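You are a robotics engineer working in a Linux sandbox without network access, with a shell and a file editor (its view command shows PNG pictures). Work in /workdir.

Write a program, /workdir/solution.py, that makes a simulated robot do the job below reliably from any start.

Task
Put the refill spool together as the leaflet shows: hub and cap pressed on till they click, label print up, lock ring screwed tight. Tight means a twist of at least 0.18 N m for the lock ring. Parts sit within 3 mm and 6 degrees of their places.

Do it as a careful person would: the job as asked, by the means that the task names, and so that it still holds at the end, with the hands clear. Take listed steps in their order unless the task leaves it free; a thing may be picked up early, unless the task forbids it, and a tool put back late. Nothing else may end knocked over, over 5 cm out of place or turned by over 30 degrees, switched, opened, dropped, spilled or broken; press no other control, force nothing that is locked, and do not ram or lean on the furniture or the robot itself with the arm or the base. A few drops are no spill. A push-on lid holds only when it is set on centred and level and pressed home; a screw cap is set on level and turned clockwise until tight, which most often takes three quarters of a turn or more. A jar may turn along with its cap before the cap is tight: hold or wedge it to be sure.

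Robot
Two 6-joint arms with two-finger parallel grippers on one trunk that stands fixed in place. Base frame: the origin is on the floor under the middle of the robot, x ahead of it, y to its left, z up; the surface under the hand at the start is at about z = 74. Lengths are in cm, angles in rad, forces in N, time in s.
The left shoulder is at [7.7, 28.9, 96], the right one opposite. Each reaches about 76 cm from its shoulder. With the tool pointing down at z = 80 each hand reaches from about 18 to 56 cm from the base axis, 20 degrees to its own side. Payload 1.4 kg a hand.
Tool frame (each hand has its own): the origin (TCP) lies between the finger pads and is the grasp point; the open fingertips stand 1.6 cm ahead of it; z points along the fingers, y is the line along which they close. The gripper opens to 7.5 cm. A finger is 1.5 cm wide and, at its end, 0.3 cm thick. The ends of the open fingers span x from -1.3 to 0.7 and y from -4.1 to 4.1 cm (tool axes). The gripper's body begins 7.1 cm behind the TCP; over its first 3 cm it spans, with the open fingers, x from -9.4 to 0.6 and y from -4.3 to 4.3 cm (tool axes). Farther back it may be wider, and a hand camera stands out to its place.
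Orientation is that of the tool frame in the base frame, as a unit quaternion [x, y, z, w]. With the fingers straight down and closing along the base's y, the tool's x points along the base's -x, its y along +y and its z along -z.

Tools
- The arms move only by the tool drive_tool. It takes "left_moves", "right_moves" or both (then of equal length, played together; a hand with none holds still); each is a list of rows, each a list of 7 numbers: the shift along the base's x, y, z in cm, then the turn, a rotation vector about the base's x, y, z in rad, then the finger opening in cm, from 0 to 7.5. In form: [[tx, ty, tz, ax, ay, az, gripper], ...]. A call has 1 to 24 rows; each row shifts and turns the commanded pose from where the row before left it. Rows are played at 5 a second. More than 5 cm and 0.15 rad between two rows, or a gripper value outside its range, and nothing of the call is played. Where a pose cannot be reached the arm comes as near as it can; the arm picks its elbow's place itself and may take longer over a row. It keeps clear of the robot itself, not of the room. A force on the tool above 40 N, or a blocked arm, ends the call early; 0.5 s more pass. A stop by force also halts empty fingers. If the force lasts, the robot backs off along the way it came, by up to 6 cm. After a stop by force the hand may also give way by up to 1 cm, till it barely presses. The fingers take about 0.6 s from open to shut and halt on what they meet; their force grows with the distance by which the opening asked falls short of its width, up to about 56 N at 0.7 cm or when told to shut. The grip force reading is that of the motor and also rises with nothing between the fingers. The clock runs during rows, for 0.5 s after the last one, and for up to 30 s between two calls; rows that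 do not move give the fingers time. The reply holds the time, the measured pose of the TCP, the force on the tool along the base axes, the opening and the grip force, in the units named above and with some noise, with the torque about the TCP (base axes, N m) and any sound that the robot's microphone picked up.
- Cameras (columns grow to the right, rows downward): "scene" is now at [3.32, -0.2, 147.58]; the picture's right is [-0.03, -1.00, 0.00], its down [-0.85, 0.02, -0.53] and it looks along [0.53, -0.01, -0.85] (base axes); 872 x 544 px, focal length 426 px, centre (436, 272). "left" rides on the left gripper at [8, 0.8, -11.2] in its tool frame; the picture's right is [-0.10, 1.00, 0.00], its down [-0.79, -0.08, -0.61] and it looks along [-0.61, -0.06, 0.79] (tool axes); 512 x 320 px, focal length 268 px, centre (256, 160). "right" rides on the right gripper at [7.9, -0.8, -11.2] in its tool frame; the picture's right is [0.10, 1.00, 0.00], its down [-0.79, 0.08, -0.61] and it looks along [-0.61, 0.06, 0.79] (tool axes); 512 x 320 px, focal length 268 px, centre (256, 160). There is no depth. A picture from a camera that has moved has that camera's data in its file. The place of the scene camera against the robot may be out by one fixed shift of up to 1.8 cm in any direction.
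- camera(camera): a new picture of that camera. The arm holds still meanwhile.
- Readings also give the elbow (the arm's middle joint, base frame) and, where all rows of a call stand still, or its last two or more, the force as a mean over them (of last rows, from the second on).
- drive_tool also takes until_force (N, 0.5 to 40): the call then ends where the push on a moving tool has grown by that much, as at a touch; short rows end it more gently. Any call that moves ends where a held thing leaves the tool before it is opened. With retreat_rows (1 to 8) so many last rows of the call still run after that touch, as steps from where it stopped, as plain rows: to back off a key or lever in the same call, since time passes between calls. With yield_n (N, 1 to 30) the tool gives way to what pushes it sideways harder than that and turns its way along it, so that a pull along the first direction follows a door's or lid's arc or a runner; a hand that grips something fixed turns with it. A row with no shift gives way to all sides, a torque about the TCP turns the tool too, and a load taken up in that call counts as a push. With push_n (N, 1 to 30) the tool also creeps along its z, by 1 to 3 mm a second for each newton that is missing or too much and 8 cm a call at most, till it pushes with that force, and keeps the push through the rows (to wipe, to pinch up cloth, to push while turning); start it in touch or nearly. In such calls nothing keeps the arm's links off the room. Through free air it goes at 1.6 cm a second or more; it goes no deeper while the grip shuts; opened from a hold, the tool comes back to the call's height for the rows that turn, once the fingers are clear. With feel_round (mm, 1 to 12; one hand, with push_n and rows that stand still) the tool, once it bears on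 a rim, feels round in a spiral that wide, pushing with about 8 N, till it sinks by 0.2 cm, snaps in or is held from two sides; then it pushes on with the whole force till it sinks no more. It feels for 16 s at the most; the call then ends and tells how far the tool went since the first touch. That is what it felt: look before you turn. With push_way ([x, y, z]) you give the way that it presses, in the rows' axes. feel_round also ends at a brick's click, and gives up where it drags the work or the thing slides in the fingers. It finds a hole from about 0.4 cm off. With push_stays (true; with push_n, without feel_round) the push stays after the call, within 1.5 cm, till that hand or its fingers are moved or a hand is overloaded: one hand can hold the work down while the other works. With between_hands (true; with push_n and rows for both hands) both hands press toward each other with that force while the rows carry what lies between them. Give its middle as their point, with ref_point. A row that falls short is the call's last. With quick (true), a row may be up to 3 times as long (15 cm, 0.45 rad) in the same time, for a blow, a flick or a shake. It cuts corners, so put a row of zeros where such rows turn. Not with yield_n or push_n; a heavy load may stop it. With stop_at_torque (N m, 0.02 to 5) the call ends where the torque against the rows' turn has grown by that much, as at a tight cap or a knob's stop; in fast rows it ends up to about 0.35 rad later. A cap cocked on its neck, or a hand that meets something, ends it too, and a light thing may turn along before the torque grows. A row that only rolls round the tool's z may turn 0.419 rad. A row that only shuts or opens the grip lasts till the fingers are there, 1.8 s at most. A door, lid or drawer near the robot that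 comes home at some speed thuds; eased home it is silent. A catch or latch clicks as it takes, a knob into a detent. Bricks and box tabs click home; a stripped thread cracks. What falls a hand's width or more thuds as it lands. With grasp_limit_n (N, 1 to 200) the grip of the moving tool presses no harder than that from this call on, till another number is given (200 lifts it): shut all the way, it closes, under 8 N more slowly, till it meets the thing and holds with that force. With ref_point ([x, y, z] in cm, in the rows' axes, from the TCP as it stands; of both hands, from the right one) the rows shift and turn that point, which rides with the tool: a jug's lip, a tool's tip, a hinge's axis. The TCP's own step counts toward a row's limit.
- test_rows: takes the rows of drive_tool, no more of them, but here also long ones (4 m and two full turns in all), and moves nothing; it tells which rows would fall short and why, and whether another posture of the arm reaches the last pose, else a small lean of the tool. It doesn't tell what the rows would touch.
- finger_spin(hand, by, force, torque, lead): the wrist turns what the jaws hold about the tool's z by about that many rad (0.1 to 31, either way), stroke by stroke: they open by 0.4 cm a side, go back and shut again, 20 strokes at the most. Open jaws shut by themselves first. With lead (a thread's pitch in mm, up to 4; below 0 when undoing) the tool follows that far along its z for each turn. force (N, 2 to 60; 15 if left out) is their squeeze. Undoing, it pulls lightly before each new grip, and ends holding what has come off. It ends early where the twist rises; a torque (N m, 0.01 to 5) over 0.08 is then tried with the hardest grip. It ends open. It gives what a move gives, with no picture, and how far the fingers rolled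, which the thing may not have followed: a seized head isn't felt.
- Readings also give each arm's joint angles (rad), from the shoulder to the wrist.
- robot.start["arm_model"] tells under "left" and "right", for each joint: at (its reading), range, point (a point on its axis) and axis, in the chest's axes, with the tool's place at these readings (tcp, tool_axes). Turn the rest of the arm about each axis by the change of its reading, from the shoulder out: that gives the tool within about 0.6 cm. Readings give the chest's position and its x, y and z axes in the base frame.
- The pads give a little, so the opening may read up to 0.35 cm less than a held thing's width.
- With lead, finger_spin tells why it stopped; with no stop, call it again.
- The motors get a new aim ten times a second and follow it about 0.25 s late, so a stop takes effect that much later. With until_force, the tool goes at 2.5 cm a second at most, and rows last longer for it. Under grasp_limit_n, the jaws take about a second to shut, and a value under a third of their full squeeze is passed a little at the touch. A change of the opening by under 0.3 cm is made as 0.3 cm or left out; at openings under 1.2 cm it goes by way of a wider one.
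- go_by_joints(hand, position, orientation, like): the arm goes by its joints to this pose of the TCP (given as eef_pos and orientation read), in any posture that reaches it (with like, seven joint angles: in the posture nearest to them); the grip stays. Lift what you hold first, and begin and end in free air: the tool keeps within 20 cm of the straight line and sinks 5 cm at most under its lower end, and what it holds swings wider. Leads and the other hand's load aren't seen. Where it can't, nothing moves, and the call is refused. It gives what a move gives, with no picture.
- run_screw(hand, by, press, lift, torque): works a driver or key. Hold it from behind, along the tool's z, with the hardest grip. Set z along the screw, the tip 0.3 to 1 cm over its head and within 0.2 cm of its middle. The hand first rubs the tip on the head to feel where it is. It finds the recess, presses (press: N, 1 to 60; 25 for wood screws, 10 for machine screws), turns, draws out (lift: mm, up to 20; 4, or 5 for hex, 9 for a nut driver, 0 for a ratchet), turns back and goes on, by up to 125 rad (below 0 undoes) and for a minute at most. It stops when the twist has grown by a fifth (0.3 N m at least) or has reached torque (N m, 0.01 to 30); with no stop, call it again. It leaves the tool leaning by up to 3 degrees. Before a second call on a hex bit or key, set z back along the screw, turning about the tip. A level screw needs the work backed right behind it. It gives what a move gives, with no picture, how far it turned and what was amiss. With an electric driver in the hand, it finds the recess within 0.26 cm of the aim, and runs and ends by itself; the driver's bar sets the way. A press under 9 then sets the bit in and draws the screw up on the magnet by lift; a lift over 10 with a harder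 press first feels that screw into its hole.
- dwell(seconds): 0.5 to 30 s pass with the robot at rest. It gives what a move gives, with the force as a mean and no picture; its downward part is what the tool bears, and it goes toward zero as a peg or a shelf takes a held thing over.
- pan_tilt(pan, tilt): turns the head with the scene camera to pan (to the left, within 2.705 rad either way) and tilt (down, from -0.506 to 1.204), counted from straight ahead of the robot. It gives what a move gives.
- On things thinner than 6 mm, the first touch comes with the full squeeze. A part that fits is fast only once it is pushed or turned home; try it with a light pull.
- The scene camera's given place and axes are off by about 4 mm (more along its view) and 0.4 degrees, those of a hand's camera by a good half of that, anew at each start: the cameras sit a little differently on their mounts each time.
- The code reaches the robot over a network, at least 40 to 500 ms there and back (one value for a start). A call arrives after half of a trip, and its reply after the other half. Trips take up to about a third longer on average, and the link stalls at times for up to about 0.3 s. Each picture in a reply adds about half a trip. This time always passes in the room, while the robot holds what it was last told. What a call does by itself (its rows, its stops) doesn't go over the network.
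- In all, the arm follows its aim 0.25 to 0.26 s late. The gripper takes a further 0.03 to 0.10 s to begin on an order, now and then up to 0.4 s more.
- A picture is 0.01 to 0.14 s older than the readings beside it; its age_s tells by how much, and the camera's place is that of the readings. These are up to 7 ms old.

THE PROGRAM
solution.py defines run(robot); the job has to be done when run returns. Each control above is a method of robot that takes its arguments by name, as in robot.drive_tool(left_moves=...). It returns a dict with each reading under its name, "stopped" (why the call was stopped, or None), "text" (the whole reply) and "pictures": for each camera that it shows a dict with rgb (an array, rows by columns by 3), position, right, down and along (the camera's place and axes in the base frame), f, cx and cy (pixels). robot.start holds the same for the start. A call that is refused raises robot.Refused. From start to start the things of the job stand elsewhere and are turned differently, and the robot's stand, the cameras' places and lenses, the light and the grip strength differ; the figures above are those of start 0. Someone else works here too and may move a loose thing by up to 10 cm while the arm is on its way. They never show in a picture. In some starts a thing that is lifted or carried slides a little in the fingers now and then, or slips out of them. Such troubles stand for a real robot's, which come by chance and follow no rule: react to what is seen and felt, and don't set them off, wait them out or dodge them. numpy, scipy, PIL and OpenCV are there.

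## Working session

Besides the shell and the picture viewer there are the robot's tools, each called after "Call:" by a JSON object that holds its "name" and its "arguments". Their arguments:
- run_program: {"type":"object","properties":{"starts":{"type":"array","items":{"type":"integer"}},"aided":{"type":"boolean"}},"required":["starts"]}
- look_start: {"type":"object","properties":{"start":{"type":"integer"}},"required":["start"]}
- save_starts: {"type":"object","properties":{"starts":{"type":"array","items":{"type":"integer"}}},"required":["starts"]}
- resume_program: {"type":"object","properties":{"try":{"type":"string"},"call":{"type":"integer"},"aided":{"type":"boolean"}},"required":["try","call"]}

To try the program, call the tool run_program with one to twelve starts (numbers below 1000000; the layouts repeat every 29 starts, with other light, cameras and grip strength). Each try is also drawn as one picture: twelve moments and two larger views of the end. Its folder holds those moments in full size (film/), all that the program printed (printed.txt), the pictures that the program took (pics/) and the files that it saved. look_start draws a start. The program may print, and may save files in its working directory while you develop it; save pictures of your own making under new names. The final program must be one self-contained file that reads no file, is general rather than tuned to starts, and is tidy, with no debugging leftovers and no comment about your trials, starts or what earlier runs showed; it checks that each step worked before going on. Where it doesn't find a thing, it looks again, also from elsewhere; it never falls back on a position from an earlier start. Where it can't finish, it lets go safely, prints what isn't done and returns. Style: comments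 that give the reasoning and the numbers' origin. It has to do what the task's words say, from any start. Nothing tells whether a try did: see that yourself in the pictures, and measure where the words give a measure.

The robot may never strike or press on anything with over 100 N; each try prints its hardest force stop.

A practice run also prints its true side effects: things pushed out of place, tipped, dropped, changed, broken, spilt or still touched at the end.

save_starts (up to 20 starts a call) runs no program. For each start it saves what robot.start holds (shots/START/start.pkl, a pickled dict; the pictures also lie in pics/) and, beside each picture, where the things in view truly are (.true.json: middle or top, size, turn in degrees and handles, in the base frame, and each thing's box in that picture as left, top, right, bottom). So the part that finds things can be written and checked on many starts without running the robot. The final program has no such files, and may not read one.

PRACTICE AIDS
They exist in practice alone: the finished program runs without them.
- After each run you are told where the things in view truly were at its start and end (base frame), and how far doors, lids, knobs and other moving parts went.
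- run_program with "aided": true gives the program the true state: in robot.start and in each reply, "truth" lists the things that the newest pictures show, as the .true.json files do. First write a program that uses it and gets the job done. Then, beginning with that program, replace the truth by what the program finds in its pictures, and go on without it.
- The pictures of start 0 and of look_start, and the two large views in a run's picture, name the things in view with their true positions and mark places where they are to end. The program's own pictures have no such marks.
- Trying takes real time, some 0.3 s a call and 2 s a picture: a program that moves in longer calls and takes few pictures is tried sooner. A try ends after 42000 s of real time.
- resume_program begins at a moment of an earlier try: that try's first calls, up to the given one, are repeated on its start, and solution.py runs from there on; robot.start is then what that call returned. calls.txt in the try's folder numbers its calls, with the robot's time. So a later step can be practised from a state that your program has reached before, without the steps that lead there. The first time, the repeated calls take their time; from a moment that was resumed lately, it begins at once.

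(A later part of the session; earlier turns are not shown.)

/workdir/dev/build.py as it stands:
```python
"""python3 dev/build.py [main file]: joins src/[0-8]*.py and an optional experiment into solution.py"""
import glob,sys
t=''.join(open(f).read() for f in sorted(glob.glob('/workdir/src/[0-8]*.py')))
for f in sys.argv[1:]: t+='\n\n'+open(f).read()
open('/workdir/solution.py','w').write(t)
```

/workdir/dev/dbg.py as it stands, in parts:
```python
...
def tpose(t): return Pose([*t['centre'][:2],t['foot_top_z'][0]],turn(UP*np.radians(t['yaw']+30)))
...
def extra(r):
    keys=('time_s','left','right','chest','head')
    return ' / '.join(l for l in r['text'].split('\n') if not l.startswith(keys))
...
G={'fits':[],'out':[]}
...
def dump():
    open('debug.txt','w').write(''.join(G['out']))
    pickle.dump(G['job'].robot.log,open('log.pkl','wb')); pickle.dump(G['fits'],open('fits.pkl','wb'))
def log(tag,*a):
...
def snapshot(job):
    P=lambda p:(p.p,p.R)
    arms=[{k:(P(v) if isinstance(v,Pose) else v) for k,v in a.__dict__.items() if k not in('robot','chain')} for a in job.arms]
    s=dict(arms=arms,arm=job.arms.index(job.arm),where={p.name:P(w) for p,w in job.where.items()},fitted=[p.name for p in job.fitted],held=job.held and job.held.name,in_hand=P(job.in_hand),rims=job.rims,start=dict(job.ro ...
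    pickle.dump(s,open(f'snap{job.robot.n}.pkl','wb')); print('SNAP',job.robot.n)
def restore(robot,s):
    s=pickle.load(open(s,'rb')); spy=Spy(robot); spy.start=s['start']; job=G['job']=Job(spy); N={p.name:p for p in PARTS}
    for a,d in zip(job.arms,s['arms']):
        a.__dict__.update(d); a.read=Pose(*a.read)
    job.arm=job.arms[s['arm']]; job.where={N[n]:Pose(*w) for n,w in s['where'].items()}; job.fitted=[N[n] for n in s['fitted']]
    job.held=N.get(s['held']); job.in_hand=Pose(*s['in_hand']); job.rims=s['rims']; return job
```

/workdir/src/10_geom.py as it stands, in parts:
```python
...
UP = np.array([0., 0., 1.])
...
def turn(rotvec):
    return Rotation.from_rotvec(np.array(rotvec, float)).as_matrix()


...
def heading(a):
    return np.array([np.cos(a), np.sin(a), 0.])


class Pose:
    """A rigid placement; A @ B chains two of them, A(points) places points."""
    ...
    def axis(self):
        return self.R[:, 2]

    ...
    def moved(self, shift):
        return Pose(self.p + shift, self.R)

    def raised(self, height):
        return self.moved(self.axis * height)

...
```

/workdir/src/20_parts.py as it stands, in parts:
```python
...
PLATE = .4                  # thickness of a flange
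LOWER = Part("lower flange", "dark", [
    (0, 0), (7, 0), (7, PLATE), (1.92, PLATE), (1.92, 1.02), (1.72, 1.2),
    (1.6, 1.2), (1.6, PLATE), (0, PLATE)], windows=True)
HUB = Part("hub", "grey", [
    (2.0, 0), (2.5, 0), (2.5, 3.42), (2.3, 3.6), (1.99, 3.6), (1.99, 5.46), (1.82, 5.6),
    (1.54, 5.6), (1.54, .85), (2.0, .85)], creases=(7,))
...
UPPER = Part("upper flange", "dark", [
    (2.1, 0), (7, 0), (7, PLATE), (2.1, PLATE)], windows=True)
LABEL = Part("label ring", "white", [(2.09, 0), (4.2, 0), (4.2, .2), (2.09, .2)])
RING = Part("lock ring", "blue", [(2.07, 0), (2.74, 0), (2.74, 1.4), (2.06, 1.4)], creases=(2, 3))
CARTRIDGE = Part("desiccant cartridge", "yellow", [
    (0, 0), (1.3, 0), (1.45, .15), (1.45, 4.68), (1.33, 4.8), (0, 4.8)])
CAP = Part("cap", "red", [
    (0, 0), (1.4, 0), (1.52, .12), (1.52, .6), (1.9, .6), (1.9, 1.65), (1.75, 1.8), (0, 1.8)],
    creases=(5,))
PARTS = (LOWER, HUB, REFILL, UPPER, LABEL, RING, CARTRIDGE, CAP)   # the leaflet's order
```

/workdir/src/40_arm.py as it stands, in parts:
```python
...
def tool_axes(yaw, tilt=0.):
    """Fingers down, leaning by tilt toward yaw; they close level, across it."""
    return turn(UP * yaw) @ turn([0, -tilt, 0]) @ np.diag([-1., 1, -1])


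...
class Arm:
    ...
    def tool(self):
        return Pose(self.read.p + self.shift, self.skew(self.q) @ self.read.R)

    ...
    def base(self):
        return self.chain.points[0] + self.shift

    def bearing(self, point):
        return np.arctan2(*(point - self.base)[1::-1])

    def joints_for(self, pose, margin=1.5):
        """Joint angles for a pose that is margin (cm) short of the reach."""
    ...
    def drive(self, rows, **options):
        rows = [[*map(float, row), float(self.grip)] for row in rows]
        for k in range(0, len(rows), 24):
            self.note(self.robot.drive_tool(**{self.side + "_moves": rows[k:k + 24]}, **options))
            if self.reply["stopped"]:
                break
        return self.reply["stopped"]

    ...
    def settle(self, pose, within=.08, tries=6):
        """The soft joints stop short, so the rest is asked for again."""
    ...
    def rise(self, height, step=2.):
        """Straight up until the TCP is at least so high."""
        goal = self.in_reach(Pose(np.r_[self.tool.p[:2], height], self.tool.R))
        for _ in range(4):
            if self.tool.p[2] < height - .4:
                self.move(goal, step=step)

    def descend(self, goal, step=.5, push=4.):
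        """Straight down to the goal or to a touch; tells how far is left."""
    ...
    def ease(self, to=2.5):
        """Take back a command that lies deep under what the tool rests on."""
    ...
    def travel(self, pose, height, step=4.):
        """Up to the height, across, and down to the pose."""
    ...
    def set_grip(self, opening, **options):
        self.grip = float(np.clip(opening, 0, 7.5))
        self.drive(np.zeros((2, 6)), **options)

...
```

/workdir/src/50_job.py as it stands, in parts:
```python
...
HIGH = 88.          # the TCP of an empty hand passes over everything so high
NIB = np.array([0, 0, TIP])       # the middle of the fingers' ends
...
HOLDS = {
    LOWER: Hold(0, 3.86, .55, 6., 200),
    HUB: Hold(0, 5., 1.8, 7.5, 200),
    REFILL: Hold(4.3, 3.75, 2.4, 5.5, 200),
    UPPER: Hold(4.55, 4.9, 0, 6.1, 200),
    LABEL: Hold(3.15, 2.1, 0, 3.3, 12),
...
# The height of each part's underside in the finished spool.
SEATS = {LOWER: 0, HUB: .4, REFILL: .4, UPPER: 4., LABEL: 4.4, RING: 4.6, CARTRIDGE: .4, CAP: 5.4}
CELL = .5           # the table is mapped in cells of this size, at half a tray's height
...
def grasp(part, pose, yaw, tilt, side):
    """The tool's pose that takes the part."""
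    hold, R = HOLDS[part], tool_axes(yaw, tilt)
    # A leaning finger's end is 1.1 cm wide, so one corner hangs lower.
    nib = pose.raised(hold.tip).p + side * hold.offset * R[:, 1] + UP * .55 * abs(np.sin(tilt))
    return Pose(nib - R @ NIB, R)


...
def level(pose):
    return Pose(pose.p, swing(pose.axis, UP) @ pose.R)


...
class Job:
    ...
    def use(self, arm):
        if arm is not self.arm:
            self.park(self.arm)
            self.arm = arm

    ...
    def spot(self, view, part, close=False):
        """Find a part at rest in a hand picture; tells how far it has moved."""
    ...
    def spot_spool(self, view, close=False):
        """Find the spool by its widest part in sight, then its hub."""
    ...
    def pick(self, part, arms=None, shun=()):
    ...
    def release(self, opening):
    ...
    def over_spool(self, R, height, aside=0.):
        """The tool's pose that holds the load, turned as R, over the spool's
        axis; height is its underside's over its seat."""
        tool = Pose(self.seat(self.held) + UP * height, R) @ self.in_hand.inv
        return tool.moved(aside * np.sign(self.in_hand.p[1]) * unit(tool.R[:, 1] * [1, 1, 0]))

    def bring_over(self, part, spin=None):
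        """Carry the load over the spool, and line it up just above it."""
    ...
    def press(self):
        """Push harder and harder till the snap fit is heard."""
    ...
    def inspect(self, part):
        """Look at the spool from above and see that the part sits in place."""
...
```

```bash
cd /workdir && python3 - <<'EOF'
import pickle,numpy as np
np.set_printoptions(suppress=True,linewidth=200,precision=2)
L=pickle.load(open('runs/017_start2/log.pkl','rb'))
for i,(n,k,r) in enumerate(L[:48]):
    if n!='drive_tool': print(i,n); continue
    m=np.array(k['right_moves'])
    print(i,len(m),m[:,:6].sum(0),m[-1,6],{a:b for a,b in k.items() if a!='right_moves'},r['right_eef_pos'],r['right_wrist_force'],r['right_opening'],r['right_grip_force'],r['stopped'],r.get('heard'))
EOF
ls runs/017_start2/pics
```

```text
0 3 [0.   0.   1.09 0.   0.   0.  ] 0.0 {} [33.18, 0.65, 82.1] [-1.1, 0.0, 1.1] 5.33 48.5 None None
1 2 [0. 0. 0. 0. 0. 0.] 6.8 {} [33.16, 0.65, 82.08] [-0.8, -0.6, 0.3] 6.82 0.2 None None
2 camera
3 11 [-0.15 -0.24  0.69  0.02  0.05  1.25] 6.8 {} [32.68, 0.09, 81.68] [1.5, 2.3, 0.8] 6.82 0.0 None None
4 1 [ 0.28  0.35  0.64  0.02 -0.01  0.  ] 6.8 {} [33.0, 0.36, 82.12] [0.4, -0.7, -1.3] 6.82 0.0 None None
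5 1 [-0.03  0.05  0.13  0.    0.   -0.  ] 6.8 {} [32.9, 0.44, 82.19] [1.3, 0.9, -0.8] 6.82 0.0 None None
6 1 [ 0.04 -0.    0.09  0.    0.   -0.  ] 6.8 {} [32.93, 0.42, 82.22] [0.2, 0.1, -0.1] 6.82 0.1 None None
7 1 [ 0.02  0.01  0.07  0.    0.   -0.  ] 6.8 {} [32.9, 0.41, 82.3] [0.2, -0.3, -0.7] 6.82 0.1 None None
8 2 [0. 0. 0. 0. 0. 0.] 0.0 {'grasp_limit_n': 7} [32.92, 0.44, 82.34] [-0.5, 0.7, -0.1] 5.39 8.9 None None
9 2 [0. 0. 0. 0. 0. 0.] 0.0 {'grasp_limit_n': 12} [32.92, 0.44, 82.34] [1.1, -0.1, -0.3] 5.39 8.0 None None
10 16 [ 0.    0.    0.   -0.04 -0.09 -2.4 ] 0.0 {'push_n': 8, 'stop_at_torque': 0.3} [32.85, 0.58, 81.86] [1.8, 0.3, 8.7] 5.39 8.5 None None
11 camera
12 3 [0.   0.   1.24 0.   0.   0.  ] 0.0 {} [32.77, 0.67, 81.91] [0.0, -0.6, 0.1] 5.39 7.9 None None
13 2 [0. 0. 0. 0. 0. 0.] 6.8 {} [33.04, 0.75, 81.85] [-0.8, 0.2, 0.3] 6.79 0.0 None None
14 20 [-0.27 -0.18 -0.24  0.04  0.12  2.39] 6.8 {} [33.0, 0.33, 80.63] [1.5, 1.6, -0.1] 6.79 0.1 None None
15 2 [ 0.14  0.52  1.84 -0.    0.02  0.01] 6.8 {} [32.84, 0.55, 82.23] [-0.8, -2.3, -0.8] 6.79 0.1 None None
16 2 [ 0.17  0.17 -0.01  0.01 -0.01 -0.  ] 6.8 {} [33.0, 0.77, 82.34] [-1.0, -0.4, -0.5] 6.79 0.2 None None
17 1 [ 0.03 -0.03 -0.08  0.   -0.   -0.  ] 6.8 {} [33.02, 0.77, 82.35] [0.7, 1.2, -0.6] 6.79 0.1 None None
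18 1 [ 0.02 -0.03 -0.08  0.   -0.   -0.  ] 6.8 {} [33.05, 0.75, 82.35] [0.5, 0.5, -0.4] 6.79 0.2 None None
19 1 [-0.   -0.02 -0.08  0.   -0.   -0.  ] 6.8 {} [33.01, 0.79, 82.36] [1.6, 0.6, 0.9] 6.79 0.2 None None
20 1 [ 0.02 -0.04 -0.09  0.    0.    0.  ] 6.8 {} [33.07, 0.79, 82.27] [0.8, 2.1, -0.2] 6.79 0.3 None None
21 2 [0. 0. 0. 0. 0. 0.] 0.0 {'grasp_limit_n': 7} [32.94, 0.67, 82.27] [0.4, 0.9, 1.1] 5.39 10.3 None None
22 2 [0. 0. 0. 0. 0. 0.] 0.0 {'grasp_limit_n': 12} [32.94, 0.67, 82.27] [-0.8, 1.5, 0.1] 5.39 10.9 None None
23 16 [ 0.    0.    0.   -0.04 -0.1  -2.4 ] 0.0 {'push_n': 8, 'stop_at_torque': 0.3} [32.77, 0.92, 81.73] [0.0, -0.4, 9.4] 5.42 11.3 None None
24 camera
25 3 [0.   0.   1.34 0.   0.   0.  ] 0.0 {} [32.87, 0.87, 81.77] [-0.3, 0.6, 0.9] 5.42 10.9 None None
26 2 [0. 0. 0. 0. 0. 0.] 6.8 {} [33.19, 1.07, 81.7] [0.3, 0.8, 0.3] 6.82 0.1 None None
27 20 [-0.03  0.13  0.76  0.06  0.11  2.39] 6.8 {} [33.17, 0.9, 81.4] [0.5, -0.2, -0.6] 6.82 0.1 None None
28 2 [ 0.27  0.39  1.72  0.02 -0.03  0.01] 6.8 {} [33.22, 1.14, 82.84] [-0.3, -0.7, -0.9] 6.82 0.0 None None
29 2 [-0.22 -0.38 -1.72 -0.04  0.02 -0.  ] 6.8 {} [33.29, 1.21, 82.64] [-0.1, -1.8, 1.6] 6.82 0.0 None None
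30 1 [-0.1  -0.18 -0.52 -0.01  0.01 -0.01] 6.8 {} [33.32, 1.19, 82.61] [-1.1, -1.8, 3.0] 6.82 0.1 None None
31 1 [-0.13 -0.16 -0.49 -0.01  0.01 -0.  ] 6.8 {} [33.26, 1.21, 82.57] [-1.3, -2.3, 5.8] 6.82 0.2 None None
32 1 [-0.07 -0.18 -0.45 -0.    0.01 -0.01] 6.8 {} [33.3, 1.12, 82.56] [-1.2, -0.3, 7.6] 6.82 0.1 None None
33 1 [-0.11 -0.09 -0.44 -0.    0.01  0.  ] 6.8 {} [33.32, 1.11, 82.55] [-0.3, -0.4, 8.3] 6.82 0.0 None None
34 2 [0. 0. 0. 0. 0. 0.] 0.0 {'grasp_limit_n': 7} [33.16, 0.8, 81.07] [0.5, -0.6, 2.0] 0.0 39.9 None None
35 2 [0. 0. 0. 0. 0. 0.] 0.0 {'grasp_limit_n': 12} [33.16, 0.8, 81.08] [-0.1, -0.5, 2.4] 0.0 40.5 None None
36 16 [ 0.    0.    0.   -0.04 -0.14 -2.4 ] 0.0 {'push_n': 8, 'stop_at_torque': 0.3} [32.66, 1.47, 79.94] [0.7, 1.2, 7.6] 0.0 40.2 None None
37 camera
38 3 [0.   0.   1.09 0.   0.   0.  ] 0.0 {} [32.64, 1.46, 79.95] [1.0, 1.7, 3.8] 0.0 40.4 None None
39 3 [0.   0.   0.54 0.   0.   0.  ] 0.0 {} [32.59, 1.21, 79.91] [1.6, 2.4, 0.5] 0.0 39.9 None None
40 2 [0. 0. 0. 0. 0. 0.] 6.8 {} [32.62, 1.07, 79.93] [-1.5, 0.0, 1.2] 0.59 0.0 None None
41 20 [0.02 0.2  2.54 0.04 0.07 2.4 ] 6.8 {} [32.56, 0.32, 80.99] [1.2, 1.7, -4.1] 1.52 0.1 None None
42 2 [ 0.16  0.72  1.06 -0.01 -0.02  0.02] 6.8 {} [32.24, 0.79, 81.7] [0.1, -0.1, -5.3] 1.52 0.1 None None
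43 1 [ 0.39  0.31  0.32  0.01 -0.01 -0.01] 6.8 {} [32.66, 1.33, 82.31] [-0.7, -1.6, -4.4] 1.55 0.1 None None
44 1 [-0.02 -0.15 -0.19 -0.    0.   -0.  ] 6.8 {} [32.83, 1.39, 82.49] [-0.2, -0.5, -3.9] 1.55 0.0 None None
45 1 [-0.2  -0.29 -0.47 -0.01  0.   -0.  ] 6.8 {} [32.68, 1.08, 82.16] [0.2, -1.4, -3.2] 1.55 0.0 None None
46 1 [-0.03  0.01 -0.09  0.    0.    0.  ] 6.8 {} [32.62, 1.25, 82.09] [2.2, 2.4, -3.3] 1.58 0.1 None None
47 1 [ 0.01 -0.1  -0.04 -0.    0.   -0.  ] 6.8 {} [32.6, 1.17, 82.06] [0.9, 0.6, -3.2] 1.58 0.0 None None
362_right.json
362_right.png
365_right.json
365_right.png
374_right.json
374_right.png
388_right.json
388_right.png
402_right.json
402_right.png
417_right.json
417_right.png
431_right.json
431_right.png
446_right.json
446_right.png
461_right.json
461_right.png
475_right.json
475_right.png
489_right.json
489_right.png
504_right.json
504_right.png
519_right.json
519_right.png
533_right.json
533_right.png
```

```bash
cd /workdir && cat > dev/e3.py <<'EOF'
def run(robot):
    job=restore(robot,'/workdir/runs/013_start2/snap321.pkl'); robot=job.robot; arm=job.arm
    print(arm.chain.limits)
    def show(tag):
        r=arm.reply; arm.view(); T=robot.truth
        print(f"{tag:5s} p{arm.tool.p} lean{np.degrees(-arm.tool.axis[:2])} F{arm.force} T{np.array(r[arm.side+'_ft_torque'])} op {arm.opening} gf {r[arm.side+'_grip_force']} q6 {arm.q[5]:.2f} | ring",T[RING]['centre'],T[RING]['yaw'],'rel',(T[RING]['yaw']-T[HUB]['yaw'])%360,'h-l',(T[HUB]['yaw']-T[LOWER]['yaw'])%360,extra(r)[:100])
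    try:
        job.release(7.5); job.fitted.append(RING)
        for stroke in range(10):
            ring=job.where[RING]; yaw=arm.bearing(ring.p)+1.75
            g=grasp(RING,ring,yaw,0,0); arm.travel(g.moved(UP*2.5),g.p[2]+2.5); arm.settle(g.moved(UP*1.8),.2)
            view=job.view(); job.spot(view,RING,True); print('   seen',job.where[RING].p,tpose(robot.truth[RING]).p)
            g=grasp(RING,level(job.where[RING]),yaw,0,0).moved(-UP*.15); arm.settle(g.moved(UP*1.1),.1); left=arm.descend(g,.8)
            arm.set_grip(0,grasp_limit_n=12); z=arm.tool.p[2]
            arm.drive([np.r_[0,0,0,arm.read.axis*.145]]*24,push_n=8,stop_at_torque=.2); show('turn'); print('   dz',arm.tool.p[2]-z)
            stop=arm.reply['stopped'] or arm.reply.get('heard')
            job.where[RING]=Pose(np.r_[arm.tool(NIB)[:2],job.where[RING].p[2]-.15])
            if stop: break
            arm.ease(); arm.set_grip(7.5); arm.rise(g.p[2]+2.5,1)
        snapshot(job)
    finally: dump()
EOF
python3 dev/build.py dev/dbg.py dev/e3.py
```

```text
(no output)
```

Call:
{"name": "resume_program", "arguments": {"try": "013_start2", "call": 321, "aided": true}}

```text
start 2: the program crashed; ended at 366 s after 3 calls; force stops 0; side effects: none; picture: runs/018_start2/film.png
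truly, at the start (base frame, cm): lower flange middle [52.4, 10.8, 74.6], turned -161.0 degrees; filament refill middle [58.6, 48.3, 76.2], turned -88.0 degrees; upper flange middle [61.8, -14.7, 76.4], turned -91.0 degrees; label ring middle [51.4, -26.4, 76.3], turned -91.0 degrees; desiccant cartridge middle [55.4, 37.1, 76.8], turned 105.0 degrees; refill hub middle [45.9, 42.0, 77.2], turned 150.0 degrees; lock ring middle [34.3, -14.8, 74.7], turned -55.0 degrees; hub cap middle [59.9, -30.3, 75.3], turned -148.0 degrees; flange tray middle [57.7, -19.4, 75.1], turned -91.0 degrees; refill tray middle [55.7, 43.7, 74.6], turned -88.0 degrees
truly, at the end (base frame, cm): lower flange middle [32.7, 1.1, 74.6], turned -126.0 degrees; filament refill middle [32.7, 1.2, 76.2], turned -83.0 degrees; upper flange middle [32.7, 1.1, 78.4], turned -65.0 degrees; label ring middle [32.7, 1.2, 78.7], turned -48.0 degrees; desiccant cartridge middle [55.4, 37.1, 76.8], turned 105.0 degrees; refill hub middle [32.7, 1.1, 77.2], turned 90.0 degrees; lock ring middle [32.7, 1.1, 80.4], turned -37.0 degrees; flange tray middle [57.7, -19.4, 75.1], turned -91.0 degrees; refill tray middle [55.7, 43.7, 74.6], turned -88.0 degrees
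[[-2.58  3.02]
 [-1.54  2.06]
 [ 0.03  3.05]
 [-1.54  1.54]
 [ 0.03  3.11]
 [-2.06  2.06]]
Traceback (most recent call last):
  File "solution.py", line 1203, in run
    g=grasp(RING,ring,yaw,0,0); arm.travel(g.moved(UP*2.5),g.p[2]+2.5); arm.settle(g.moved(UP*1.8),.2)
                                ~~~~~~~~~~^^^^^^^^^^^^^^^^^^^^^^^^^^^^
  File "solution.py", line 671, in travel
    raise Setback("the place is out of reach")
<run_path>.Setback: the place is out of reach
```

```bash
cd /workdir && python3 - <<'EOF'
s=open('dev/e3.py').read()
s=s.replace("ring=job.where[RING]; yaw=arm.bearing(ring.p)+1.75","ring=level(job.where[RING]); Y=[y for y in arm.bearing(ring.p)+np.arange(-2.1,2.11,.05) if arm.joints_for(grasp(RING,ring,y,0,0).moved(UP*2.5)) is not None]; yaw=Y[-1]-.1; sweep=min(yaw-Y[0]-.1,3.5); print(yaw-arm.bearing(ring.p),sweep)")
s=s.replace("arm.read.axis*.145","arm.read.axis*sweep/24").replace("    print(arm.chain.limits)\n","")
open('dev/e3.py','w').write(s)
EOF
python3 dev/build.py dev/dbg.py dev/e3.py
```

```text
(no output)
```

Call:
{"name": "resume_program", "arguments": {"try": "013_start2", "call": 321, "aided": true}}

```text
start 2: the program ran to its end; ended at 665 s after 200 calls; force stops 0; side effects: none; picture: runs/019_start2/film.png
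truly, at the start (base frame, cm): lower flange middle [52.4, 10.8, 74.6], turned -161.0 degrees; filament refill middle [58.6, 48.3, 76.2], turned -88.0 degrees; upper flange middle [61.8, -14.7, 76.4], turned -91.0 degrees; label ring middle [51.4, -26.4, 76.3], turned -91.0 degrees; desiccant cartridge middle [55.4, 37.1, 76.8], turned 105.0 degrees; refill hub middle [45.9, 42.0, 77.2], turned 150.0 degrees; lock ring middle [34.3, -14.8, 74.7], turned -55.0 degrees; hub cap middle [59.9, -30.3, 75.3], turned -148.0 degrees; flange tray middle [57.7, -19.4, 75.1], turned -91.0 degrees; refill tray middle [55.7, 43.7, 74.6], turned -88.0 degrees
truly, at the end (base frame, cm): lower flange middle [30.5, 1.2, 74.6], turned -40.0 degrees; filament refill middle [30.4, 1.2, 76.2], turned 3.0 degrees; upper flange middle [30.5, 1.3, 78.4], turned 16.0 degrees; label ring middle [30.4, 1.3, 78.7], turned 33.0 degrees; desiccant cartridge middle [55.4, 37.1, 76.8], turned 105.0 degrees; refill hub middle [30.5, 1.2, 77.2], turned 172.0 degrees; lock ring middle [30.5, 1.2, 79.5], turned 44.0 degrees; flange tray middle [57.7, -19.4, 75.1], turned -91.0 degrees; refill tray middle [55.7, 43.7, 74.6], turned -88.0 degrees
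.87 | ring [32.5, 1.1, 80.3] 151.0 rel 63.0 h-l 216.0 
   dz -0.8048835062495527
1.0499999999999883 2.9999999999999885
   seen [32.38  1.76 79.84] [32.5  1.1 79.6]
turn  p[32.3   1.54 81.11] lean[-1.3  -1.09] F[ 2.1 -0.4  8.5] T[-0.08 -0.03  0.05] op 5.39 gf 13.4 q6 1.88 | ring [32.4, 1.0, 80.1] -20.0 rel 255.0 h-l 216.0 
   dz -0.7456465878321268
1.0499999999999883 2.9999999999999885
   seen [32.27  1.66 79.79] [32.4  1.1 79.4]
turn  p[32.14  1.57 81.23] lean[-0.95 -1.45] F[ 0.2 -1.4  8.8] T[-0.05 -0.01  0.05] op 5.42 gf 14.4 q6 1.87 | ring [32.2, 1.0, 80.0] 169.0 rel 85.0 h-l 216.0 
   dz -0.7958866761078838
1.0499999999999883 2.9999999999999885
   seen [32.1   1.66 79.63] [32.2  1.  79.3]
turn  p[31.98  1.42 80.69] lean[-0.37 -0.33] F[ 0.7 -2.6 10.1] T[-0.04 -0.01  0.08] op 5.39 gf 12.2 q6 1.87 | ring [32.0, 0.9, 79.8] -1.0 rel 278.0 h-l 216.0 
   dz -0.7263120416824336
1.0499999999999883 2.9999999999999885
   seen [32.04  1.41 79.51] [32.   0.9 79.1]
turn  p[31.93  1.42 80.99] lean[-0.39 -1.79] F[ 0.8 -2.   9.6] T[-0.03 -0.12  0.04] op 5.42 gf 13.6 q6 1.86 | ring [32.0, 0.9, 79.7] -173.0 rel 106.0 h-l 216.0 
   dz -0.8173852433962452
1.0499999999999883 2.9999999999999885
   seen [31.92  1.47 79.32] [32.   0.9 79. ]
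turn  p[31.94  1.31 80.67] lean[-0.75 -1.07] F[ 0.2 -0.4 10.3] T[-0.14  0.11  0.05] op 5.39 gf 12.9 q6 1.87 | ring [32.0, 0.9, 79.6] 16.0 rel 296.0 h-l 216.0 
   dz -0.7734657685214188
1.049999999999988 2.999999999999988
   seen [31.88  1.53 79.14] [32.   0.9 78.9]
turn  p[31.99  1.94 80.37] lean[-1.22 -2.73] F[ 0.5 -1.   9.6] T[-0.11  0.12  0.05] op 5.42 gf 14.7 q6 1.87 | ring [32.0, 1.6, 79.5] -155.0 rel 234.0 h-l 216.0 
   dz -0.8778396155789494
1.0499999999999883 2.9999999999999885
   seen [31.47  1.89 79.13] [31.6  1.3 78.8]
turn  p[31.45  1.84 80.33] lean[-1.28 -0.93] F[3.8 0.1 9.1] T[-0.4   0.55  0.17] op 5.42 gf 13.8 q6 1.88 | ring [31.6, 1.3, 79.5] 35.0 rel 233.0 h-l 215.0 
   dz -0.7410161569954568
1.0999999999999883 3.0499999999999887
   seen [31.16  1.77 79.02] [31.2  1.1 78.8]
turn  p[31.21  2.22 80.44] lean[-0.86 -1.99] F[ 0.7 -0.7  9.6] T[-0.08  0.06  0.08] op 5.39 gf 13.2 q6 1.86 | ring [31.2, 1.9, 79.5] -140.0 rel 232.0 h-l 214.0 
   dz -0.7115775452049462
1.099999999999988 3.0499999999999883
   seen [30.91  2.4  78.84] [30.9  1.7 78.8]
turn  p[30.87  1.88 80.3 ] lean[-0.25  0.29] F[2.9 0.  8.8] T[-0.27  0.15  0.16] op 5.39 gf 13.0 q6 1.87 | ring [31.0, 1.4, 79.5] 45.0 rel 232.0 h-l 212.0 
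   dz -0.4363771931891165
SNAP 200
```

```bash
cd /workdir && tail -3 runs/019_start2/calls.txt; ls runs/019_start2; cat > dev/e3.py <<'EOF'
def run(robot):
    job=restore(robot,'/workdir/runs/019_start2/snap200.pkl'); robot=job.robot; arm=job.arm
    def show(tag):
        r=arm.reply; arm.view(); T=robot.truth
        print(f"{tag:5s} z{arm.tool.p[2]:.2f} lean{np.degrees(-arm.tool.axis[:2])} F{arm.force} T{np.array(r[arm.side+'_ft_torque'])} gf {r[arm.side+'_grip_force']} q6 {arm.q[5]:.2f} | ring",T[RING]['centre'],T[RING]['yaw'],'rel',(T[RING]['yaw']-T[HUB]['yaw'])%360,'h-l',(T[HUB]['yaw']-T[LOWER]['yaw'])%360,extra(r)[:100])
    try:
        ring=level(job.where[RING]); yaw=arm.bearing(ring.p)+.7
        g=grasp(RING,ring,yaw,0,0); arm.travel(g.moved(UP*2.5),g.p[2]+2.5); arm.settle(g.moved(UP*1.8),.2)
        for k in range(2): arm.drive([np.r_[0,0,0,arm.read.axis*.05]]*4); show('free')
        arm.settle(g.moved(UP*1.8),.2)
        view=job.view(); job.spot(view,RING,True); print('   seen',job.where[RING].p,tpose(robot.truth[RING]).p)
        g=grasp(RING,level(job.where[RING]),yaw,0,0).moved(-UP*.15); arm.settle(g.moved(UP*1.1),.1); left=arm.descend(g,.8)
        arm.set_grip(0,grasp_limit_n=12); arm.set_grip(0,grasp_limit_n=200); show('grip')
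        for push in (0,10,20,30):
            o=dict(push_n=push) if push else {}
            if push: arm.drive(np.zeros((8,6)),**o); show('push')
            for k in range(3):
                arm.drive([np.r_[0,0,0,arm.read.axis*.04]]*4,**o); show(f't{push}')
                if arm.reply['stopped'] or arm.reply.get('heard'): return
    finally: dump()
EOF
python3 dev/build.py dev/dbg.py dev/e3.py
```

```text
519 662.4 s drive_tool
520 663.6 s drive_tool
521 665.2 s drive_tool
calls.txt
debug.txt
film
film.png
fits.pkl
log.pkl
pics
printed.txt
snap200.pkl
solution.py
```

Call:
{"name": "resume_program", "arguments": {"try": "019_start2", "call": 521, "aided": true}}

```text
start 2: the program ran to its end; ended at 716 s after 50 calls; force stops 0; side effects: rs label is still touched; rs ring is still touched; picture: runs/020_start2/film.png
truly, at the start (base frame, cm): lower flange middle [52.4, 10.8, 74.6], turned -161.0 degrees; filament refill middle [58.6, 48.3, 76.2], turned -88.0 degrees; upper flange middle [61.8, -14.7, 76.4], turned -91.0 degrees; label ring middle [51.4, -26.4, 76.3], turned -91.0 degrees; desiccant cartridge middle [55.4, 37.1, 76.8], turned 105.0 degrees; refill hub middle [45.9, 42.0, 77.2], turned 150.0 degrees; lock ring middle [34.3, -14.8, 74.7], turned -55.0 degrees; hub cap middle [59.9, -30.3, 75.3], turned -148.0 degrees; flange tray middle [57.7, -19.4, 75.1], turned -91.0 degrees; refill tray middle [55.7, 43.7, 74.6], turned -88.0 degrees
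truly, at the end (base frame, cm): lower flange middle [30.2, 1.9, 74.6], turned -128.0 degrees; filament refill middle [30.2, 2.0, 76.2], turned -85.0 degrees; upper flange middle [30.3, 1.8, 78.4], turned -88.0 degrees; label ring middle [30.3, 1.9, 78.7], turned -71.0 degrees; desiccant cartridge middle [55.4, 37.1, 76.8], turned 105.0 degrees; refill hub middle [30.2, 1.9, 77.2], turned 69.0 degrees; lock ring middle [30.2, 1.9, 79.5], turned -62.0 degrees; flange tray middle [57.7, -19.4, 75.1], turned -91.0 degrees; refill tray middle [55.7, 43.7, 74.6], turned -88.0 degrees
n[0.05 0.26] F[-2.  -1.7  0. ] T[ 0.04  0.   -0.02] gf 0.0 q6 -0.44 | ring [30.5, 1.2, 79.5] 44.0 rel 232.0 h-l 212.0 
free  z82.64 lean[-0.01  0.16] F[-2.  -1.8 -0.1] T[ 0.01 -0.01  0.03] gf 0.0 q6 -0.26 | ring [30.5, 1.2, 79.5] 44.0 rel 232.0 h-l 212.0 
   seen [30.31  2.   79.16] [30.5  1.2 78.8]
grip  z81.15 lean[-0.27 -0.24] F[-0.3  0.   1.3] T[ 0.02  0.03 -0.01] gf 51.2 q6 -0.59 | ring [30.4, 1.2, 79.5] 44.0 rel 232.0 h-l 212.0 
t0    z81.18 lean[-0.25  0.07] F[-2.1 -2.2  0.1] T[ 0.04 -0.01  0.05] gf 51.4 q6 -0.45 | ring [29.9, 1.3, 79.5] 36.0 rel 232.0 h-l 212.0 
t0    z81.16 lean[-0.25 -0.03] F[-1.4 -1.  -0.3] T[-0.08 -0.01  0.05] gf 51.4 q6 -0.31 | ring [30.0, 1.2, 79.5] 27.0 rel 232.0 h-l 212.0 
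t0    z81.16 lean[-0.33  0.02] F[-1.1 -1.1 -0.3] T[-0.04  0.03  0.03] gf 51.6 q6 -0.16 | ring [30.0, 1.2, 79.5] 18.0 rel 232.0 h-l 212.0 
push  z81.09 lean[-0.36 -0.  ] F[-0.2 -0.9  7.7] T[0.   0.03 0.  ] gf 51.2 q6 -0.16 | ring [30.0, 1.2, 79.5] 18.0 rel 232.0 h-l 212.0 
t10   z81.09 lean[-0.41  0.02] F[ 0.   0.3 10. ] T[-0.09  0.08  0.1 ] gf 50.8 q6 -0.03 | ring [29.9, 1.1, 79.5] 9.0 rel 232.0 h-l 211.0 
t10   z81.08 lean[-0.44  0.13] F[ 0.3 -0.9  8.8] T[0.04 0.06 0.09] gf 51.0 q6 0.12 | ring [29.9, 1.1, 79.5] 0.0 rel 232.0 h-l 211.0 
t10   z81.06 lean[-0.52  0.04] F[ 0.4  0.4 11. ] T[-0.08  0.    0.05] gf 50.9 q6 0.27 | ring [30.0, 1.2, 79.5] -10.0 rel 231.0 h-l 211.0 
push  z81.02 lean[-0.51  0.02] F[ 1.1  0.6 18.6] T[-0.13 -0.02  0.1 ] gf 50.9 q6 0.27 | ring [30.0, 1.2, 79.5] -10.0 rel 232.0 h-l 210.0 
t20   z80.97 lean[-0.61 -0.29] F[ 1.2 -0.3 21. ] T[-0.2  -0.19  0.07] gf 51.1 q6 0.39 | ring [30.0, 1.3, 79.5] -18.0 rel 231.0 h-l 209.0 
t20   z80.88 lean[-0.91 -0.94] F[ 1.5 -0.4 20.3] T[-0.15  0.01  0.16] gf 51.5 q6 0.54 | ring [30.1, 1.3, 79.5] -27.0 rel 231.0 h-l 207.0 
t20   z80.82 lean[-1.04 -1.32] F[ 1.6 -0.2 22. ] T[-0.44 -0.08  0.11] gf 50.8 q6 0.68 | ring [30.1, 1.5, 79.5] -35.0 rel 231.0 h-l 205.0 
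push  z80.72 lean[-0.84 -1.43] F[ 0.3 -3.  27.9] T[-0.48 -0.18  0.06] gf 51.3 q6 0.69 | ring [30.1, 1.5, 79.5] -36.0 rel 230.0 h-l 205.0 
t30   z80.53 lean[ 0.04 -2.17] F[ 0.9 -3.3 30.6] T[-0.51 -0.13  0.17] gf 52.4 q6 0.82 | ring [30.2, 1.6, 79.5] -44.0 rel 230.0 h-l 203.0 
t30   z80.45 lean[ 0.69 -2.97] F[ 0.7 -4.4 28.7] T[-0.39 -0.01  0.17] gf 51.4 q6 0.97 | ring [30.2, 1.7, 79.5] -53.0 rel 230.0 h-l 200.0 
t30   z80.28 lean[ 1.24 -2.95] F[ 1.6 -4.3 31.5] T[-0.63  0.04  0.18] gf 51.7 q6 1.12 | ring [30.2, 1.9, 79.5] -62.0 rel 229.0 h-l 197.0
```

```bash
cd /workdir && cat > dev/e3.py <<'EOF'
def run(robot):
    job=restore(robot,'/workdir/runs/019_start2/snap200.pkl'); robot=job.robot; arm=job.arm
    def show(tag):
        r=arm.reply; arm.view(); T=robot.truth
        print(f"{tag:5s} z{arm.tool.p[2]:.2f} lean{np.degrees(-arm.tool.axis[:2])} F{arm.force} T{np.array(r[arm.side+'_ft_torque'])} q6 {arm.q[5]:.2f} | ring",T[RING]['centre'],T[RING]['yaw'],'rel',(T[RING]['yaw']-T[HUB]['yaw'])%360,'h-l',(T[HUB]['yaw']-T[LOWER]['yaw'])%360,extra(r)[:100])
    try:
      for push,rate,tq in ((20,.14,.2),(30,.14,.2),(30,.14,.3),(30,.3,.3)):
        ring=level(job.where[RING]); yaw=arm.bearing(ring.p)+.7
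        g=grasp(RING,ring,yaw,0,0); arm.travel(g.moved(UP*2.5),g.p[2]+2.5); arm.settle(g.moved(UP*1.8),.2)
        view=job.view(); job.spot(view,RING,True)
        g=grasp(RING,level(job.where[RING]),yaw,0,0).moved(-UP*.15); arm.settle(g.moved(UP*1.1),.1); left=arm.descend(g,.8)
        arm.set_grip(0,grasp_limit_n=12); arm.set_grip(0,grasp_limit_n=200); show('grip')
        arm.drive(np.zeros((8,6)),push_n=push)
        arm.drive([np.r_[0,0,0,arm.read.axis*rate]]*int(1.2/rate),push_n=push,stop_at_torque=tq); show(f't{push} {rate} {tq}')
        if arm.reply.get('heard'): return
        arm.ease(); arm.set_grip(7.5); arm.rise(g.p[2]+2.5,1)
    finally: dump()
EOF
python3 dev/build.py dev/dbg.py dev/e3.py
```

```text
(no output)
```

Call:
{"name": "resume_program", "arguments": {"try": "019_start2", "call": 521, "aided": true}}

```text
start 2: the program ran to its end; ended at 774 s after 92 calls; force stops 0; side effects: none; picture: runs/021_start2/film.png
truly, at the start (base frame, cm): lower flange middle [52.4, 10.8, 74.6], turned -161.0 degrees; filament refill middle [58.6, 48.3, 76.2], turned -88.0 degrees; upper flange middle [61.8, -14.7, 76.4], turned -91.0 degrees; label ring middle [51.4, -26.4, 76.3], turned -91.0 degrees; desiccant cartridge middle [55.4, 37.1, 76.8], turned 105.0 degrees; refill hub middle [45.9, 42.0, 77.2], turned 150.0 degrees; lock ring middle [34.3, -14.8, 74.7], turned -55.0 degrees; hub cap middle [59.9, -30.3, 75.3], turned -148.0 degrees; flange tray middle [57.7, -19.4, 75.1], turned -91.0 degrees; refill tray middle [55.7, 43.7, 74.6], turned -88.0 degrees
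truly, at the end (base frame, cm): lower flange middle [30.3, 0.8, 74.6], turned 166.0 degrees; filament refill middle [30.3, 0.7, 76.2], turned -151.0 degrees; upper flange middle [30.3, 0.7, 78.4], turned -156.0 degrees; label ring middle [30.4, 0.7, 78.7], turned -139.0 degrees; desiccant cartridge middle [55.4, 37.1, 76.8], turned 105.0 degrees; refill hub middle [30.3, 0.8, 77.2], turned 1.0 degrees; lock ring middle [30.3, 0.8, 79.5], turned -130.0 degrees; flange tray middle [57.7, -19.4, 75.1], turned -91.0 degrees; refill tray middle [55.7, 43.7, 74.6], turned -88.0 degrees
grip  z80.96 lean[-0.07  0.68] F[-0.4 -0.8  1.6] T[0.03 0.02 0.02] q6 -0.59 | ring [30.4, 1.2, 79.5] 44.0 rel 232.0 h-l 212.0 
t20 0.14 0.2 z80.97 lean[-0.52  1.16] F[ 0.4 -0.3 -1.8] T[ 0.05 -0.04  0.01] q6 -0.17 | ring [30.2, 0.8, 79.5] 18.0 rel 231.0 h-l 209.0 stopped in row 5 (right hand): the torque grew by the amount asked; the commanded pose is now the me
grip  z81.01 lean[0.21 0.13] F[-1.5 -1.7  0.4] T[ 0.04 -0.05 -0.01] q6 -0.60 | ring [30.0, 0.8, 79.5] 18.0 rel 231.0 h-l 209.0 
t30 0.14 0.2 z81.01 lean[-0.94 -0.29] F[-0.2 -0.5  0.3] T[-0.04 -0.01  0.01] q6 -0.32 | ring [30.2, 0.6, 79.5] 0.0 rel 230.0 h-l 208.0 stopped in row 4 (right hand): the torque grew by the amount asked; the commanded pose is now the me
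grip  z81.04 lean[0.03 0.21] F[-0.1 -0.9  1. ] T[0.01 0.04 0.  ] q6 -0.60 | ring [30.0, 0.6, 79.5] 0.0 rel 230.0 h-l 208.0 
t30 0.14 0.3 z80.56 lean[-0.69 -0.79] F[ 0.2 -1.6 29.8] T[-0.18 -0.06  0.14] q6 0.37 | ring [30.2, 0.6, 79.5] -62.0 rel 230.0 h-l 199.0 
grip  z81.10 lean[ 0.11 -0.09] F[ 0.1 -0.6  1.2] T[0.   0.   0.03] q6 -0.60 | ring [30.1, 0.6, 79.5] -63.0 rel 229.0 h-l 199.0 
t30 0.3 0.3 z80.65 lean[-1.28 -1.51] F[ 1.  -1.  26.3] T[-0.41 -0.14  0.2 ] q6 0.45 | ring [30.3, 0.7, 79.5] -129.0 rel 229.0 h-l 195.0
```

```bash
cd /workdir && cat > dev/e3.py <<'EOF'
def run(robot):
    job=restore(robot,'/workdir/runs/019_start2/snap200.pkl'); robot=job.robot; arm=job.arm
    def show(tag,arm):
        r=arm.reply; job.arms[1].view(); T=robot.truth
        print(f"{tag:5s} p{arm.tool.p} lean{np.degrees(-arm.tool.axis[:2])} F{arm.force} T{np.array(r[arm.side+'_ft_torque'])} q6 {arm.q[5]:.2f} | ring",T[RING]['centre'],T[RING]['yaw'],'rel',(T[RING]['yaw']-T[HUB]['yaw'])%360,'h-l',(T[HUB]['yaw']-T[LOWER]['yaw'])%360,'low',T[LOWER]['yaw'],extra(r)[:100])
    try:
        for p in (UPPER,LABEL): job.where[p].p[2]+=.2
        SEATS.update({UPPER:4.2,LABEL:4.6,RING:4.8})
        job.spot_spool(job.view())
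        other=job.arms[0]; job.use(other)
        side=np.sign(other.base[1]); yaw=0.
        def ledge():
            out=heading(yaw+side*np.pi/2)
            R=turn(np.cross(UP,out)*.7)@tool_axes(yaw)
            return Pose(job.where[LOWER].p+out*6.6+UP*(PLATE+.12)-R@NIB,R)
        g=ledge(); print(g.axis, other.joints_for(g))
        other.grip=7.5
        other.travel(g.raised(-8).moved(UP*2),HIGH)
        print(job.spot_spool(job.view()), job.where[LOWER].p)
        other.set_grip(0,grasp_limit_n=20); other.settle(ledge().raised(-3).moved(UP*.7),.2)
        print(job.spot_spool(job.view(),True), job.where[LOWER].p)
        other.settle(ledge().moved(UP*1),.1); print(other.descend(ledge().moved(-UP*.6),.4,3),other.tool.p-ledge().p)
        other.drive(np.zeros((8,6)),push_n=15,push_way=[0,0,-1],push_stays=True); show('hold',other); job.view()
        job.arm=arm
        for push,rate,tq in ((8,.08,.2),(8,.08,.3),(8,.08,.4),(8,.08,.6),(8,.08,.9)):
            ring=level(job.where[RING]); yaw=.3
            g=grasp(RING,ring,yaw,0,0); arm.travel(g.moved(UP*2.5),g.p[2]+(2.5 if tq>.2 else 12)); arm.settle(g.moved(UP*1.8),.2)
            view=job.view(); job.spot(view,RING,True)
            g=grasp(RING,level(job.where[RING]),yaw,0,0).moved(-UP*.15); arm.settle(g.moved(UP*1.1),.1); left=arm.descend(g,.8)
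            arm.set_grip(0,grasp_limit_n=12); arm.set_grip(0,grasp_limit_n=200); show('grip',arm)
            arm.drive(np.zeros((4,6)),push_n=push)
            arm.drive([np.r_[0,0,0,arm.read.axis*rate]]*int(.65/rate),push_n=push,stop_at_torque=tq); show(f't{tq}',arm); print('     holder',arm.reply['left_wrist_force'],arm.reply['left_eef_pos'])
            if arm.reply.get('heard'): return
            arm.ease(); arm.set_grip(7.5); arm.rise(g.p[2]+2.5,1)
    finally: dump()
EOF
python3 dev/build.py dev/dbg.py dev/e3.py
```

```text
(no output)
```

Call:
{"name": "resume_program", "arguments": {"try": "019_start2", "call": 521, "aided": true}}

```text
start 2: the program ran to its end; ended at 810 s after 126 calls; force stops 0; side effects: rs base is still touched; picture: runs/022_start2/film.png
truly, at the start (base frame, cm): lower flange middle [52.4, 10.8, 74.6], turned -161.0 degrees; filament refill middle [58.6, 48.3, 76.2], turned -88.0 degrees; upper flange middle [61.8, -14.7, 76.4], turned -91.0 degrees; label ring middle [51.4, -26.4, 76.3], turned -91.0 degrees; desiccant cartridge middle [55.4, 37.1, 76.8], turned 105.0 degrees; refill hub middle [45.9, 42.0, 77.2], turned 150.0 degrees; lock ring middle [34.3, -14.8, 74.7], turned -55.0 degrees; hub cap middle [59.9, -30.3, 75.3], turned -148.0 degrees; flange tray middle [57.7, -19.4, 75.1], turned -91.0 degrees; refill tray middle [55.7, 43.7, 74.6], turned -88.0 degrees
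truly, at the end (base frame, cm): lower flange middle [28.2, 0.0, 74.6], turned -85.0 degrees; filament refill middle [28.1, 0.1, 76.2], turned -41.0 degrees; upper flange middle [28.3, 0.0, 78.4], turned -67.0 degrees; label ring middle [28.3, 0.1, 78.7], turned -50.0 degrees; refill hub middle [28.2, 0.0, 77.2], turned 89.0 degrees; lock ring middle [28.2, 0.0, 79.5], turned -45.0 degrees; hub cap middle [59.9, -30.3, 75.3], turned -148.0 degrees; flange tray middle [57.7, -19.4, 75.1], turned -91.0 degrees; refill tray middle [55.7, 43.7, 74.6], turned -88.0 degrees
[-0.   -0.64 -0.76] [ 0.35  0.61  2.29 -0.06  0.89  0.46]
0.8247265549489393 [30.07  2.7  74.27]
0.16445744952555788 [30.07  2.53 74.29]
0.5148963161604456 [-0.08 -0.14 -0.09]
hold  p[30.07  9.11 75.67] lean[ 1.69 41.41] F[-1.1  4.5 13.3] T[-0.02  0.    0.  ] q6 0.45 | ring [30.4, 0.0, 79.5] 43.0 rel 232.0 h-l 212.0 low -41.0 
grip  p[30.74  0.14 80.76] lean[-0.09  0.13] F[ 0.  -0.8  1.5] T[0.06 0.   0.  ] q6 0.53 | ring [30.4, -0.5, 79.5] 42.0 rel 232.0 h-l 212.0 low -42.0 
t0.2  p[30.73  0.11 80.74] lean[0.07 0.19] F[ 1.  -0.8 -0.6] T[-0.1   0.15 -0.1 ] q6 0.61 | ring [30.5, -0.6, 79.5] 37.0 rel 228.0 h-l 211.0 low -42.0 stopped in row 3 (right hand): the torque grew by the amount asked; the commanded pose is now the me
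     holder [-0.4, 2.8, 15.1] [30.45, 7.08, 75.65]
grip  p[30.57 -0.03 81.03] lean[-0.41 -0.21] F[-0.4 -1.3  2. ] T[ 0.07 -0.02 -0.05] q6 0.53 | ring [30.5, -0.7, 79.5] 37.0 rel 228.0 h-l 211.0 low -42.0 
t0.3  p[30.45 -0.13 81.03] lean[-0.07 -0.07] F[-0.9  0.8 -0.5] T[-0.12  0.16 -0.09] q6 0.57 | ring [30.4, -0.8, 79.5] 34.0 rel 228.0 h-l 210.0 low -44.0 stopped in row 3 (right hand): the torque grew by the amount asked; the commanded pose is now the me
     holder [-1.4, 3.1, 14.3] [30.56, 6.85, 75.61]
grip  p[30.2  -0.18 81.15] lean[0.13 0.12] F[ 0.3 -0.7  2. ] T[ 0.02 -0.01 -0.01] q6 0.53 | ring [30.4, -0.9, 79.5] 34.0 rel 228.0 h-l 210.0 low -44.0 
t0.4  p[29.92 -0.24 81.15] lean[0.22 0.03] F[-0.2  0.5 -1.8] T[-0.22  0.02 -0.07] q6 0.70 | ring [30.0, -0.9, 79.5] 23.0 rel 227.0 h-l 204.0 low -48.0 stopped in row 4 (right hand): the torque grew by the amount asked; the commanded pose is now the me
     holder [-0.9, 1.5, 13.8] [30.75, 6.71, 75.63]
grip  p[29.82 -0.25 81.19] lean[0.2  0.12] F[ 0.7 -0.5  1.2] T[ 0.08 -0.06  0.  ] q6 0.54 | ring [30.0, -0.9, 79.5] 23.0 rel 227.0 h-l 205.0 low -49.0 
t0.6  p[29.17 -0.08 81.02] lean[ 1.05 -0.26] F[0.4 0.7 8.7] T[-0.11 -0.13  0.23] q6 1.10 | ring [29.2, -0.7, 79.5] -10.0 rel 227.0 h-l 189.0 low -66.0 
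     holder [0.3, 1.2, 11.2] [31.69, 6.44, 75.63]
grip  p[29.14 -0.01 81.26] lean[-0.26  0.15] F[-0.4  0.   2.9] T[ 0.01 -0.01  0.  ] q6 0.56 | ring [29.2, -0.7, 79.5] -11.0 rel 227.0 h-l 188.0 low -66.0 
t0.9  p[28.42  0.52 81.02] lean[ 0.42 -0.88] F[0.9 1.8 9. ] T[-0.43  0.2   0.35] q6 1.11 | ring [28.2, 0.0, 79.5] -43.0 rel 226.0 h-l 176.0 low -85.0 
     holder [1.2, -1.9, 11.1] [32.36, 6.26, 75.68]
```

```bash
cd /workdir && sed -i 's/UPPER: 4., LABEL: 4.4, RING: 4.6,/UPPER: 4.2, LABEL: 4.6, RING: 4.8,/' src/50_job.py && cat > dev/e3.py <<'EOF'
def run(robot):
    job=restore(robot,'/workdir/runs/019_start2/snap200.pkl'); robot=job.robot
    try:
        for p in (UPPER,LABEL): job.where[p].p[2]+=.2
        job.spot_spool(job.view())
        for part in PARTS[6:]:
            job.pick(part); arm=job.arm
            R,top=job.bring_over(part)
            arm.settle(job.over_spool(R,top+.5),.06)
            left=arm.descend(job.over_spool(R,{CARTRIDGE:2.4}.get(part,0))); log('state',left); job.view()
            if part is CAP: job.press(); job.view()
            job.release(min(7.5,HOLDS[part].width+1.))
            job.inspect(part)
    except Setback as e: print('SETBACK',e)
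    finally: dump(); print(''.join(G['out']))
EOF
python3 dev/build.py dev/dbg.py dev/e3.py
```

```text
(no output)
```

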